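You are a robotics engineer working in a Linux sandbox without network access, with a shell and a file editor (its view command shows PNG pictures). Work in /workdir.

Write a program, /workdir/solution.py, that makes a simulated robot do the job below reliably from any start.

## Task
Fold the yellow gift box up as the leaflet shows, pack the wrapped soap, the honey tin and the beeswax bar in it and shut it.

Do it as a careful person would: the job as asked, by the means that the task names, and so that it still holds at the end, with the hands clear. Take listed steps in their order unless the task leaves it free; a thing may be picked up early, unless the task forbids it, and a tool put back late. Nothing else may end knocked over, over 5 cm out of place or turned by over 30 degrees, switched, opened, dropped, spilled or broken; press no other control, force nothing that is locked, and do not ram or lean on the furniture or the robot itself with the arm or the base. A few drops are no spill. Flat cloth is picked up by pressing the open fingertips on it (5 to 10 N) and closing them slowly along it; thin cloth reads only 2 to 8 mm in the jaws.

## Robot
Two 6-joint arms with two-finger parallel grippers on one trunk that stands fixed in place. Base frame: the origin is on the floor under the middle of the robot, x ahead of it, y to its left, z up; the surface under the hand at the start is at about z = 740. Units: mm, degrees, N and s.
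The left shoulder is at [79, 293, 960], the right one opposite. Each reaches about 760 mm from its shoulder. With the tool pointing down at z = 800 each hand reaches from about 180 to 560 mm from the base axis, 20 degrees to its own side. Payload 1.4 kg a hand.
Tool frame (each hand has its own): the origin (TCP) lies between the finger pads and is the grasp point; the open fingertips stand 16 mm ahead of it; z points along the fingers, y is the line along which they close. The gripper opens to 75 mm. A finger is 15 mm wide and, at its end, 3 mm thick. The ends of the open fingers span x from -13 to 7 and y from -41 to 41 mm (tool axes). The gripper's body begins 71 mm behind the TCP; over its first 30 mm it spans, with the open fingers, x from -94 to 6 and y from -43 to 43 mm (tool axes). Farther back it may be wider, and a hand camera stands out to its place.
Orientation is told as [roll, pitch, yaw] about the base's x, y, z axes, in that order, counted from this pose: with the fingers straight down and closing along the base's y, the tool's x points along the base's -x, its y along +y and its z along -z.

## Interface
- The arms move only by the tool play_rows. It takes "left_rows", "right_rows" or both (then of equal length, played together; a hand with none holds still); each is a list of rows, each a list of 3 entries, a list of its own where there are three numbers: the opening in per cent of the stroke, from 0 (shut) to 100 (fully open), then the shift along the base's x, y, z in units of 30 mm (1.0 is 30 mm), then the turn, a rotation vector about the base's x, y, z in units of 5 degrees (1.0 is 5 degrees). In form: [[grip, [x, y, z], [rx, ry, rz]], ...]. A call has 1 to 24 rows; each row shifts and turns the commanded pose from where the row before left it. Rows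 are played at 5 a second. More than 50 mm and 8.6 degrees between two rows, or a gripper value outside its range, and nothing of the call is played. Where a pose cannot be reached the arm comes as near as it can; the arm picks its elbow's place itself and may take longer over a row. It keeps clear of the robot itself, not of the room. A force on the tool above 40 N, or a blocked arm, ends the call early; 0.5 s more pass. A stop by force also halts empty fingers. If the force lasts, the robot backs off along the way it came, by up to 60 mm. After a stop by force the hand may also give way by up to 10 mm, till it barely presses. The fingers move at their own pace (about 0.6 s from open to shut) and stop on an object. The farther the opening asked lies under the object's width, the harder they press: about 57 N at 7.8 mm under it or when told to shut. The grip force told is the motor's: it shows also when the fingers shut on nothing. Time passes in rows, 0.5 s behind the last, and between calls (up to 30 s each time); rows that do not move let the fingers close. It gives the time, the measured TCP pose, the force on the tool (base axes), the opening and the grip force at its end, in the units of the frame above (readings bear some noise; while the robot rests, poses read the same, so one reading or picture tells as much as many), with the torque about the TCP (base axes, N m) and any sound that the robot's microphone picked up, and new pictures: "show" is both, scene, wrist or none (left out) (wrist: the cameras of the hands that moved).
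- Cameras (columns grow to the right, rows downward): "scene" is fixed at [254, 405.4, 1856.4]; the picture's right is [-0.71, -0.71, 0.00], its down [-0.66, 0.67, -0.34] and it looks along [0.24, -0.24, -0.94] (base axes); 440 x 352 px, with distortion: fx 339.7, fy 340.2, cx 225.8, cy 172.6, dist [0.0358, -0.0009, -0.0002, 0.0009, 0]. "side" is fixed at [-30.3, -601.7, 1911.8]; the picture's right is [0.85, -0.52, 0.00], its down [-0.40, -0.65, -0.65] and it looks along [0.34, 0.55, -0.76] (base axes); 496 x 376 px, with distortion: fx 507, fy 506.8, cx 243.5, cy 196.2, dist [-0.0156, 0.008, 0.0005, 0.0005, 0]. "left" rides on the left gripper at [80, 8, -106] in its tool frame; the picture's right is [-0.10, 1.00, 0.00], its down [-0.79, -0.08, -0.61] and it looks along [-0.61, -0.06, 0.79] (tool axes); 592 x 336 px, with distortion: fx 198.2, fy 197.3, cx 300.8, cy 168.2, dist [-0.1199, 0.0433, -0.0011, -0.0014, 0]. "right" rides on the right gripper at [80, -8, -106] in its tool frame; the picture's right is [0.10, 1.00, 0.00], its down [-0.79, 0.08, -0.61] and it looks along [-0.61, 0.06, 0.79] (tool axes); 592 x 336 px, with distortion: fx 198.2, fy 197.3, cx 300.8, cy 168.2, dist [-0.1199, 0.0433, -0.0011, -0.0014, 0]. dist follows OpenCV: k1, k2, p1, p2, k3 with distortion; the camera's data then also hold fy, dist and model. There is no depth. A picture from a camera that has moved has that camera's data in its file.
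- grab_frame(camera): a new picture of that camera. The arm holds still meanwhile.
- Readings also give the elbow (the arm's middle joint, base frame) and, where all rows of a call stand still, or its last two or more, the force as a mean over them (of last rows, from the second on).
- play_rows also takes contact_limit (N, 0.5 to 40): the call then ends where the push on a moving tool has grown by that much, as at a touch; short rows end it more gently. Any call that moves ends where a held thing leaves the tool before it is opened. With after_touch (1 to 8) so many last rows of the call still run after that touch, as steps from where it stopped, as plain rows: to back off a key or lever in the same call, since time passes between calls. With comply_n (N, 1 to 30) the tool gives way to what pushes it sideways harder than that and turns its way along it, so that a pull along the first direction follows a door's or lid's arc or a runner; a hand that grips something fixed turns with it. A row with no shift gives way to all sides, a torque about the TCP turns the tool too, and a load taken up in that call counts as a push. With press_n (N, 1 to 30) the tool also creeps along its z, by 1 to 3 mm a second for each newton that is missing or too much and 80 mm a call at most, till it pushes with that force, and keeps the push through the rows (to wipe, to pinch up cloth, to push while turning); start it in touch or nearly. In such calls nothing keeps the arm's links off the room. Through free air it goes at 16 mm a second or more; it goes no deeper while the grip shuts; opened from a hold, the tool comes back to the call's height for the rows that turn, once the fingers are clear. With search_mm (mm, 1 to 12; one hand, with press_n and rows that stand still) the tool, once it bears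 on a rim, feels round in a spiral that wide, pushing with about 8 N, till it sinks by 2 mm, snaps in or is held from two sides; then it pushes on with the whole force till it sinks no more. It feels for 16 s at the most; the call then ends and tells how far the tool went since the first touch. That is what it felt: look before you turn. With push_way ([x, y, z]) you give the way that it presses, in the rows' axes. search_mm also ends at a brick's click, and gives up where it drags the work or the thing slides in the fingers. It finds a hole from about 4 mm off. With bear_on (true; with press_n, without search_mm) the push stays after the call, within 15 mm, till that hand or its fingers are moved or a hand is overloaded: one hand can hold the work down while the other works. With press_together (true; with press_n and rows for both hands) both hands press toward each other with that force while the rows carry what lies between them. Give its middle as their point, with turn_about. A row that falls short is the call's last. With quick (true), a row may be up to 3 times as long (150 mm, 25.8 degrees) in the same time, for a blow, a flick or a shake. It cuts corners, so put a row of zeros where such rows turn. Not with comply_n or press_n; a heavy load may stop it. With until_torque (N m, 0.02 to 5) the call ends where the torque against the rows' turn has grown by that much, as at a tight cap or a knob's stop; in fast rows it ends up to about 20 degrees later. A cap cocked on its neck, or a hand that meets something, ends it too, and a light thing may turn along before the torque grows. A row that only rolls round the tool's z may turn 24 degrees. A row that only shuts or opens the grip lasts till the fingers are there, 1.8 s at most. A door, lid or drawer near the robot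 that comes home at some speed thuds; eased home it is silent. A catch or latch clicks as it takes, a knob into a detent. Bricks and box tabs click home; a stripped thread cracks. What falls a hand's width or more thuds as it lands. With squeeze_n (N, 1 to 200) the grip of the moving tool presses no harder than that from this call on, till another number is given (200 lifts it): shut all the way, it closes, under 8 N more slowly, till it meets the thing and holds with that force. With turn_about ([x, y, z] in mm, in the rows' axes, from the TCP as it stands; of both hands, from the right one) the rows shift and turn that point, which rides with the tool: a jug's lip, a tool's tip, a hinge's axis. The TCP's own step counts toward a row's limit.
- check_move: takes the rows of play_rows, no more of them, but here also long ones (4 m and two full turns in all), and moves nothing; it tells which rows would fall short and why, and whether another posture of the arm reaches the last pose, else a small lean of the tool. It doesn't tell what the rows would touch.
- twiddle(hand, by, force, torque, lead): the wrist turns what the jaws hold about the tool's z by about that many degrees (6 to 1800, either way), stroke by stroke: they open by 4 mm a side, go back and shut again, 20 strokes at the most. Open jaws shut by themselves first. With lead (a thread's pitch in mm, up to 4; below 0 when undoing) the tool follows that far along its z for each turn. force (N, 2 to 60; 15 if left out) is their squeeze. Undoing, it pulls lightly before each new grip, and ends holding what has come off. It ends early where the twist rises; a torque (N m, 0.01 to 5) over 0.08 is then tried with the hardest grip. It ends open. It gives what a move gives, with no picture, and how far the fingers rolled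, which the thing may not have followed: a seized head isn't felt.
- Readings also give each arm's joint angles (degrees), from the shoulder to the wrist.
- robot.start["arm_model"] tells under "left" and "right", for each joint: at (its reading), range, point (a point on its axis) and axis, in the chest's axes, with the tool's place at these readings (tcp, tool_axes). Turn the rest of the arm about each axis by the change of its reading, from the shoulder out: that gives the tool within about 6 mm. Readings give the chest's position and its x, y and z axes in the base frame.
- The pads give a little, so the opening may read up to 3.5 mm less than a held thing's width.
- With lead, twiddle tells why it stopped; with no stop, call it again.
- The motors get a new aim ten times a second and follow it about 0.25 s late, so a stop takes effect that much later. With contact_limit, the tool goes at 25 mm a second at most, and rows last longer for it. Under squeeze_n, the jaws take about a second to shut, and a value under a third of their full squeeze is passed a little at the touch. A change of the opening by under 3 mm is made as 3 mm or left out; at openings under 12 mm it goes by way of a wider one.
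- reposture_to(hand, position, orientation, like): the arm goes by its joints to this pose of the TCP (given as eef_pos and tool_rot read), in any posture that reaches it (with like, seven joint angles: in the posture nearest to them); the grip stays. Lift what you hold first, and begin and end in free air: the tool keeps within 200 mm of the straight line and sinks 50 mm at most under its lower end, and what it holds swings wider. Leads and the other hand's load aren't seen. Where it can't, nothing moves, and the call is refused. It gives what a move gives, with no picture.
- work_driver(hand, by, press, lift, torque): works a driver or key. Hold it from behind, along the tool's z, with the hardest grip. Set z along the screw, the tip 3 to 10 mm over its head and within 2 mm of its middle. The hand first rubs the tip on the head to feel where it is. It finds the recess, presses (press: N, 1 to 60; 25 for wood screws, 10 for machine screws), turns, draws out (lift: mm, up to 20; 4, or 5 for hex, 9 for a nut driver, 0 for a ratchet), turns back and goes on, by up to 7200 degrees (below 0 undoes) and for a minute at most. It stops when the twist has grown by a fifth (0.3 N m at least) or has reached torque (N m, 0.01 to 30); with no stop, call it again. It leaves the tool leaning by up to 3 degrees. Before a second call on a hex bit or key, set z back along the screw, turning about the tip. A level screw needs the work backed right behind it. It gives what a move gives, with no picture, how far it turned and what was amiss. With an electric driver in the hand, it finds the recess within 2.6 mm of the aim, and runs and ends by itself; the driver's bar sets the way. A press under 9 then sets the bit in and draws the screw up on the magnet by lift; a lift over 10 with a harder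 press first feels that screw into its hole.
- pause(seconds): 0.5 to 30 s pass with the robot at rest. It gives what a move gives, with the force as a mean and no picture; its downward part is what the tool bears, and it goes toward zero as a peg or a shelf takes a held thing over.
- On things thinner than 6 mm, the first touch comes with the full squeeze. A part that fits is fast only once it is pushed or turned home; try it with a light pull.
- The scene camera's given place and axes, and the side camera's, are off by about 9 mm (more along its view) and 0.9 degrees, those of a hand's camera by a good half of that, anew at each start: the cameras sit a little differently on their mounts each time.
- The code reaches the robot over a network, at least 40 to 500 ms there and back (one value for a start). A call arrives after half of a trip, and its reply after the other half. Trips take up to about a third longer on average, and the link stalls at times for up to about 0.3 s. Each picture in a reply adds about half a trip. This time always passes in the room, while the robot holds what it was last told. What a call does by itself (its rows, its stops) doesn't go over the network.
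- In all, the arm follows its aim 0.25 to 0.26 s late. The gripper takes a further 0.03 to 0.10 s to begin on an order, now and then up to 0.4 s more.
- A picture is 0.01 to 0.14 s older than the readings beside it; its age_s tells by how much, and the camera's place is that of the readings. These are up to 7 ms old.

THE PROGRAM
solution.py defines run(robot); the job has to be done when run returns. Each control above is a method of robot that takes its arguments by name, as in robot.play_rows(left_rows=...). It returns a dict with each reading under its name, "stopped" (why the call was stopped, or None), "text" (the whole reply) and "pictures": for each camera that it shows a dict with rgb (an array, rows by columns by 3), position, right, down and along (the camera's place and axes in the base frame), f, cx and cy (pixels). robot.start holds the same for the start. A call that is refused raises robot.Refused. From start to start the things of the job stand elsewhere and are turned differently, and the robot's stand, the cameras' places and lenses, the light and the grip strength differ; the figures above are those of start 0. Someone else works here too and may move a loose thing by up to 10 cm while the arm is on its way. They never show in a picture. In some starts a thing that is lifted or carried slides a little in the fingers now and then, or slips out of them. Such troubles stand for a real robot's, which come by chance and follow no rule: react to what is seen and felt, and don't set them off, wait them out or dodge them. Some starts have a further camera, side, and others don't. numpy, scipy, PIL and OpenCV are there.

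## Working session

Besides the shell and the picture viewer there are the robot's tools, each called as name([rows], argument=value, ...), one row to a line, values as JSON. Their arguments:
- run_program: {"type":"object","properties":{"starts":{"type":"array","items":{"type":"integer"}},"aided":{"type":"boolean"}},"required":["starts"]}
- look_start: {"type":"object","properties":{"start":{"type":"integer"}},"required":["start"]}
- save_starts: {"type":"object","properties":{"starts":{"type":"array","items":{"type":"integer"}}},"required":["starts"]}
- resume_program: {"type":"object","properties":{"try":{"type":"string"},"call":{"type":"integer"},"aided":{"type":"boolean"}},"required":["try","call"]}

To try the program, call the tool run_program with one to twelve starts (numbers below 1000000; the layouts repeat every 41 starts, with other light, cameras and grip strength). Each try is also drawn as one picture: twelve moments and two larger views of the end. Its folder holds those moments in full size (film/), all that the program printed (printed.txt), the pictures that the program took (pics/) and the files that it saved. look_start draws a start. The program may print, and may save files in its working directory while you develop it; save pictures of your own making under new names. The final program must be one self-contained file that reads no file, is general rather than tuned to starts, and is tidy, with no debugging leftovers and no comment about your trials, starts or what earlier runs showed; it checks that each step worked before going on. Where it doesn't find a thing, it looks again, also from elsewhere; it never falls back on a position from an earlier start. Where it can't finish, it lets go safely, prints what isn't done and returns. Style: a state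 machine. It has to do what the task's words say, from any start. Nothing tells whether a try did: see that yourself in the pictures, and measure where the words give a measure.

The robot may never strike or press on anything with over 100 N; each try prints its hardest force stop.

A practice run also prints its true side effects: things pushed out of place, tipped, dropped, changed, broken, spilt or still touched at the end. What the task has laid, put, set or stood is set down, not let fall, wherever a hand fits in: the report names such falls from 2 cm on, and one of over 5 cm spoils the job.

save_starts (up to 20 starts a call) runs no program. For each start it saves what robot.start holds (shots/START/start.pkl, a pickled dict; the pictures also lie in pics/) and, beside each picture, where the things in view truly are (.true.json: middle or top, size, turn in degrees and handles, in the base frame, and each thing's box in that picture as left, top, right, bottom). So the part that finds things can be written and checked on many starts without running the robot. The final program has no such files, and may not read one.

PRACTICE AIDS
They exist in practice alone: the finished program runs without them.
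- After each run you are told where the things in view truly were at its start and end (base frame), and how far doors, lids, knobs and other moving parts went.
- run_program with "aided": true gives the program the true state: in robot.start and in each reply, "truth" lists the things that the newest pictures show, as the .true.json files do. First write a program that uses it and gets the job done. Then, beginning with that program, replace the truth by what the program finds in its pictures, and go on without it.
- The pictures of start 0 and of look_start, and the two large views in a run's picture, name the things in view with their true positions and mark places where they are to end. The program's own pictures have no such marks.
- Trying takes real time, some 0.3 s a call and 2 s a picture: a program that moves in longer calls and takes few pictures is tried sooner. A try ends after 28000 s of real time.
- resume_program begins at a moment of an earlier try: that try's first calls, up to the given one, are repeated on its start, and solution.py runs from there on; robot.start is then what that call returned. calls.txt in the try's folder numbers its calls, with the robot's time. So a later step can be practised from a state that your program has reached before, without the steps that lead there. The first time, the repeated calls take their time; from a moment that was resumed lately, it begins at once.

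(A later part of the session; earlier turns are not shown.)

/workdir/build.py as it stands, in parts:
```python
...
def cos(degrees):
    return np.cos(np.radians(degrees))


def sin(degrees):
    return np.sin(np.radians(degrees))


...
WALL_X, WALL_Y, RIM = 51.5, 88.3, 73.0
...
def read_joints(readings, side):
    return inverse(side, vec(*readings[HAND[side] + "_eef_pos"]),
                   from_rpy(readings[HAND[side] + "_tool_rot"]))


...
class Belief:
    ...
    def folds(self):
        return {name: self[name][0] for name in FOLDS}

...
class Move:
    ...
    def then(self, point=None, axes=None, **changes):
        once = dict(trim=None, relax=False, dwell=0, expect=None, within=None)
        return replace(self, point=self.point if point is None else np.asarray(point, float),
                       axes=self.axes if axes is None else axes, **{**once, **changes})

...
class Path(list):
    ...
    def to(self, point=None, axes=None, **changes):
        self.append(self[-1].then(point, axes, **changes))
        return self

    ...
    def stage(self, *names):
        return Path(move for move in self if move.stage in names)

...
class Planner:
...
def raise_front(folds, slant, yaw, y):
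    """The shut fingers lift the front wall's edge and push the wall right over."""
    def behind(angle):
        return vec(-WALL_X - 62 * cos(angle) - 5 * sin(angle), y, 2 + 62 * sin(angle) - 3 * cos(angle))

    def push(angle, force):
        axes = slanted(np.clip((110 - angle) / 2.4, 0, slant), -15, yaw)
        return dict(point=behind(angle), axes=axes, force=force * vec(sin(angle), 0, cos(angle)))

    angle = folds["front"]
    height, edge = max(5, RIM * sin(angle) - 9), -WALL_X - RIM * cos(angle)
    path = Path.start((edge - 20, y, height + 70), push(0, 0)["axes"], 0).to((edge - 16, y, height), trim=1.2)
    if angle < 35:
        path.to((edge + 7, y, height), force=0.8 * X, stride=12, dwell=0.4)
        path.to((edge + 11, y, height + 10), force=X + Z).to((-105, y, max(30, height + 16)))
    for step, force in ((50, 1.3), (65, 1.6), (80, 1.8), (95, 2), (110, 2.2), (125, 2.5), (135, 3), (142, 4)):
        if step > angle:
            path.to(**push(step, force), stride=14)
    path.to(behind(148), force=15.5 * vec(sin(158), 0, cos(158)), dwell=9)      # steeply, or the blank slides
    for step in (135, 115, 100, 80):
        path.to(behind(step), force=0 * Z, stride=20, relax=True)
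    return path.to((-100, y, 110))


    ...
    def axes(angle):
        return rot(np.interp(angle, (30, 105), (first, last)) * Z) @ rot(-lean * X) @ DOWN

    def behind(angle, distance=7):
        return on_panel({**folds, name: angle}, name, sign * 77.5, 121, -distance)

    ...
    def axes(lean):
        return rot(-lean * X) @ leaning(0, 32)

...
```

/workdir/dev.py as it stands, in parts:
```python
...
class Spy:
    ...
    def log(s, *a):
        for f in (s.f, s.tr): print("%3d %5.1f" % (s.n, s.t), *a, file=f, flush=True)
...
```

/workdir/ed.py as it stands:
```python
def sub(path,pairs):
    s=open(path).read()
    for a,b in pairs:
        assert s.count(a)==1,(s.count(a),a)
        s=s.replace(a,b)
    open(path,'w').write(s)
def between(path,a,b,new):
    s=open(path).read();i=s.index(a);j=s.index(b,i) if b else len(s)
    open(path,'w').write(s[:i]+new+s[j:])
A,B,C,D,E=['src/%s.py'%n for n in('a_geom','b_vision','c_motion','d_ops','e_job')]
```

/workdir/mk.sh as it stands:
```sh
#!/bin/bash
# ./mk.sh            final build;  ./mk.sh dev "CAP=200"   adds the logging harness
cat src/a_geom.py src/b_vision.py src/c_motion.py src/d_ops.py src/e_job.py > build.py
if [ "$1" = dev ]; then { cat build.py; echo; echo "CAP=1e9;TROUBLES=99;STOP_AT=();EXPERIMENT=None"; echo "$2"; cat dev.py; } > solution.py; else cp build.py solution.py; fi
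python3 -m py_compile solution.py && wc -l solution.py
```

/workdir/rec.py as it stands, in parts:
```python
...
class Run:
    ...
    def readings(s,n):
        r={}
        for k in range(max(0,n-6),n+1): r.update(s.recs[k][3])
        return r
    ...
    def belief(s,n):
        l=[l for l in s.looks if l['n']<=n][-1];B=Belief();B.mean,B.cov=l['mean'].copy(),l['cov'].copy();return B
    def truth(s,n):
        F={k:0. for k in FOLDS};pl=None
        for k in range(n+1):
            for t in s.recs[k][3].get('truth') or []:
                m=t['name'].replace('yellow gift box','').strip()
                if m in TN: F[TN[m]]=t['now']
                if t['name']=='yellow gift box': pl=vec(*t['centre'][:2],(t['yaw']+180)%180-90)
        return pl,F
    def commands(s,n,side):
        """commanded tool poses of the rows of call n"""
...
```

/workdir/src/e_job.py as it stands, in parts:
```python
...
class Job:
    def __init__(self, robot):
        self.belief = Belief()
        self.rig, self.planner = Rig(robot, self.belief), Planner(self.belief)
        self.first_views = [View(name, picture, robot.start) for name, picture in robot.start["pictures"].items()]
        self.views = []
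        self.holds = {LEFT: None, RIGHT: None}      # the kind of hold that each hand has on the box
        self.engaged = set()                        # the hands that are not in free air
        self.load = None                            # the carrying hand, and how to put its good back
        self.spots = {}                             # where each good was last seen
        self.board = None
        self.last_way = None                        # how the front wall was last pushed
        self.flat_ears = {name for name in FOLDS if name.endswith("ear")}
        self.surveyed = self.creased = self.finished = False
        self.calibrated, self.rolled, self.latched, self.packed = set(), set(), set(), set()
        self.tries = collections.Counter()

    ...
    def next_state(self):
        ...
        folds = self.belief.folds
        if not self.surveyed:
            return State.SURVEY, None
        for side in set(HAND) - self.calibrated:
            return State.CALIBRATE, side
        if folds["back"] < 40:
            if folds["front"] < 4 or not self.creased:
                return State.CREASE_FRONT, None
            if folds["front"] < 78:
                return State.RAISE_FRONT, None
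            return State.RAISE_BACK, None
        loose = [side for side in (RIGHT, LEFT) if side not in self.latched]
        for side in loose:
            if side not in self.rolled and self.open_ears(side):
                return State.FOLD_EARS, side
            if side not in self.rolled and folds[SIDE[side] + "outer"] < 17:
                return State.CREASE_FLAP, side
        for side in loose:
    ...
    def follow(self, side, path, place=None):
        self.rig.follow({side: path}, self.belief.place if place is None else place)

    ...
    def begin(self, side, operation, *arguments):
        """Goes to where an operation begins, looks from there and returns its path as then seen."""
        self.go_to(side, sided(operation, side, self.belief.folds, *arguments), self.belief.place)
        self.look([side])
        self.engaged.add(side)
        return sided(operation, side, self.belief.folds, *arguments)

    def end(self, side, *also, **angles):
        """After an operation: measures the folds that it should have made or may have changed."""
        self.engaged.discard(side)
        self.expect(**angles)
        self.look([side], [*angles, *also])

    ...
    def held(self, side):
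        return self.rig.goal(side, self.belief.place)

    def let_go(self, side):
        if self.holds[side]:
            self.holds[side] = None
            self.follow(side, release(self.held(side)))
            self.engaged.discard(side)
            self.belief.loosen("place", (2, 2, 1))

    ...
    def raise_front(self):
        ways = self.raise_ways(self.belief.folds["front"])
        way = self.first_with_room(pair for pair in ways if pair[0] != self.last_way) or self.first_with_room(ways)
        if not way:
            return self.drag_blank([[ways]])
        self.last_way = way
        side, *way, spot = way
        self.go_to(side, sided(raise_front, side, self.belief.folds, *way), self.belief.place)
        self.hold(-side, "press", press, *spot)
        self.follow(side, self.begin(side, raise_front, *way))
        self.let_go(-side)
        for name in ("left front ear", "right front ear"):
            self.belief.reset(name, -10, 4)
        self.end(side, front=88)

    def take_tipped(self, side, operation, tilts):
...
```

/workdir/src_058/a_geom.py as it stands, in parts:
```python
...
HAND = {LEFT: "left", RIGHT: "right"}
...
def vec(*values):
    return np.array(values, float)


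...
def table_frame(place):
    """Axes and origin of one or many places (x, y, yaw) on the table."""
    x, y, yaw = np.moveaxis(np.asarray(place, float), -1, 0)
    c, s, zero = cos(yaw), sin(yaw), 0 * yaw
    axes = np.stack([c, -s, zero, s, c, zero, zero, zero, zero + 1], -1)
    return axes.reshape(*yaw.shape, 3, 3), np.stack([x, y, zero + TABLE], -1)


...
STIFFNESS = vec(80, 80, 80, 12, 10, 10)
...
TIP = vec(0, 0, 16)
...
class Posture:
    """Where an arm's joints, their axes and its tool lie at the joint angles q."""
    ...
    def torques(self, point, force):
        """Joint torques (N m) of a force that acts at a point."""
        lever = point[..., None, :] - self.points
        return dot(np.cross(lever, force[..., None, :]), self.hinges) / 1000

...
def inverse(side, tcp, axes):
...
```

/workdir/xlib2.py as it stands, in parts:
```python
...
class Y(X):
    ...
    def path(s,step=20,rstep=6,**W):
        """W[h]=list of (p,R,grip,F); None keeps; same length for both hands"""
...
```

```bash
cd /workdir && grep -n "STIFFNESS\|FRICTION" src/a_geom.py && sed -n '/def torques/,/return/p' src/a_geom.py && cat > d19.py <<'E'
from rec import *
def wrench(R,n,side,ax):
    k=n
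    while not R.commands(k,side): k-=1
    p,Rm,_=R.commands(k,side)[-1];qc=inverse(side,p,Rm);rd=R.readings(n);q=read_joints(rd,side);A=Posture(side,q);tip=A.tcp+A.axes@TIP
    tau=np.radians(qc-q)*STIFFNESS
    J=np.array([A.torques(tip,e) for e in np.eye(3)]).T
    f=np.linalg.lstsq(J/np.array([2,3,2,.5,.5,.5])[:,None],tau/np.array([2,3,2,.5,.5,.5]),rcond=None)[0]
    return 'dq%s f%s res%s read%s'%(qc-q,f@ax,np.array2string(tau-J@f,precision=2),-vec(*rd[HAND[side]+'_wrist_force'])@ax)
if __name__=='__main__':
  for d in sorted(glob.glob('runs/%s_start*'%sys.argv[1])):
    R=Run(d[5:]);log=open(d+'/log.txt').read().splitlines()
    for l in log:
        if 'begin' in l and 'raise_front' in l:
            n0=int(l.split()[0]);h=l.split()[3];side=1 if h=='left' else -1
            ks=[n for n in range(n0,min(n0+14,len(R.recs))) if R.recs[n][2].get('seconds',0)>5]
            if not ks: continue
            n=ks[0];B=R.belief(n);ax,o=table_frame(B.place)
            print(d[14:],R.truth(n)[0]-R.truth(n0)[0]);print('   push ',wrench(R,n,side,ax));print('   press',wrench(R,n0,-side,ax));print('   press',wrench(R,n,-side,ax))
E
python3 d19.py 060
```

```text
118:STIFFNESS = vec(80, 80, 80, 12, 10, 10)
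119:FRICTION = vec(0.14, 0.34, 0.19, 0.19, 0.19, 0.19)
    def torques(self, point, force):
        """Joint torques (N m) of a force that acts at a point."""
        lever = point[..., None, :] - self.points
        return dot(np.cross(lever, force[..., None, :]), self.hinges) / 1000
25 [ 3.  4. -2.]
   push  dq[ 1.3  3.5  0.8 -1.3  3.9 -1.3] f[  4.7   0.7 -11.6] res[ 0.06  0.87 -0.73  0.06 -0.02 -0.05] read[  4.7   0.2 -11.7]
   press dq[-0.1  4.9  3.7  3.3 -8.2  2.2] f[ -0.4   0.3 -12.9] res[-0.29 -0.38  1.29 -0.12  0.09 -0.02] read[ -2.2   0.5 -11.8]
   press dq[-0.   4.9  3.7  3.6 -8.2  2.3] f[ -0.7   0.2 -12.9] res[-0.22 -0.48  1.18 -0.11  0.07 -0.  ] read[  0.8   0.9 -13.8]
26 [11. -4. -5.]
   push  dq[ -1.    3.3   0.  -10.2  -0.2   1. ] f[  5.7  -0.1 -11.8] res[-0.11  0.68 -0.61  0.02  0.01 -0.05] read[  6.5   1.  -10.8]
   press dq[ 0.2  3.9  2.4  7.5 -1.5  1.2] f[-0.4 -0.5 -8. ] res[ 0.    0.03 -0.07  0.02 -0.   -0.06] read[ 1.   1.1 -9.1]
   press dq[ 0.6  3.8  2.5  7.6 -0.8  1.5] f[-1.1 -0.4 -8.1] res[ 0.11 -0.16  0.03  0.01 -0.03 -0.02] read[-1.1  0.7 -8.6]
29 [ 9. -2. -3.]
   push  dq[ -0.3   2.    0.1 -10.4   1.1   1.1] f[  5.2  -0.  -12.8] res[ 0.21 -0.23  0.26 -0.02 -0.03 -0.01] read[ 6.   1.7 -9.7]
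   press dq[ 0.2  4.2  2.   7.8 -2.4  1.5] f[-0.4 -0.6 -8.5] res[ 0.11  0.23 -0.74  0.08 -0.03 -0.03] read[ 0.2  4.5 -8.9]
   press dq[ 0.5  4.2  2.2  7.6 -2.   1.5] f[-0.9  0.3 -9. ] res[ 0.12  0.09 -0.52  0.06 -0.03 -0.02] read[ -0.5   2.5 -10. ]
30 [13.  1. -6.]
   push  dq[ 0.9  2.9  0.3 -5.7  7.   0.8] f[  5.5   0.4 -11.8] res[ 0.17  0.29 -0.08 -0.   -0.03 -0.05] read[  5.9   0.4 -10.7]
   press dq[ 0.2  5.   3.2  4.7 -7.5  1.8] f[ -0.4   0.8 -13.4] res[-0.19 -0.02  0.64 -0.07  0.03 -0.08] read[ -1.1   0.8 -14.9]
   press dq[ 0.5  5.   3.   6.  -7.   2.3] f[ -1.2   0.4 -13.2] res[ 0.03 -0.17  0.14 -0.01 -0.01  0.  ] read[ -0.9   1.1 -13.6]
39 [10. -2. -4.]
   push  dq[-0.   2.9  0.6 -9.1  3.9  1.1] f[  5.4  -0.  -13.5] res[ 0.17 -0.19  0.27 -0.02 -0.03 -0.  ] read[  6.5   1.9 -10.2]
   press dq[ 0.1  3.9  3.3  6.1 -3.7  1.5] f[-0.6 -0.3 -9.3] res[-0.14 -0.48  1.02 -0.08  0.03 -0.05] read[-5.6 -5.8 -8.4]
   press dq[ 0.4  4.   3.   6.7 -2.9  1.6] f[-1.3 -0.3 -9.1] res[-0.04 -0.31  0.53 -0.04  0.01 -0.02] read[-1.9 -1.  -9.7]
7 [29. -7. -8.]
   push  dq[-0.3  2.4 -0.  -8.3  1.6  0.6] f[  5.3   0.  -11. ] res[ 0.08  0.24 -0.12 -0.   -0.02 -0.08] read[ 7.2  1.1 -9.7]
   press dq[ 0.1  4.6  1.5  7.4 -1.5  1.3] f[ 0.   0.7 -8.3] res[ 0.01  0.84 -1.25  0.09 -0.01 -0.02] read[  2.2   5.3 -10. ]
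   press dq[0.7 4.4 1.4 8.7 0.8 1.2] f[-2.5 -1.6 -6.6] res[-0.03  1.03 -1.49  0.11  0.   -0.02] read[ 0.4  1.9 -8.2]
```

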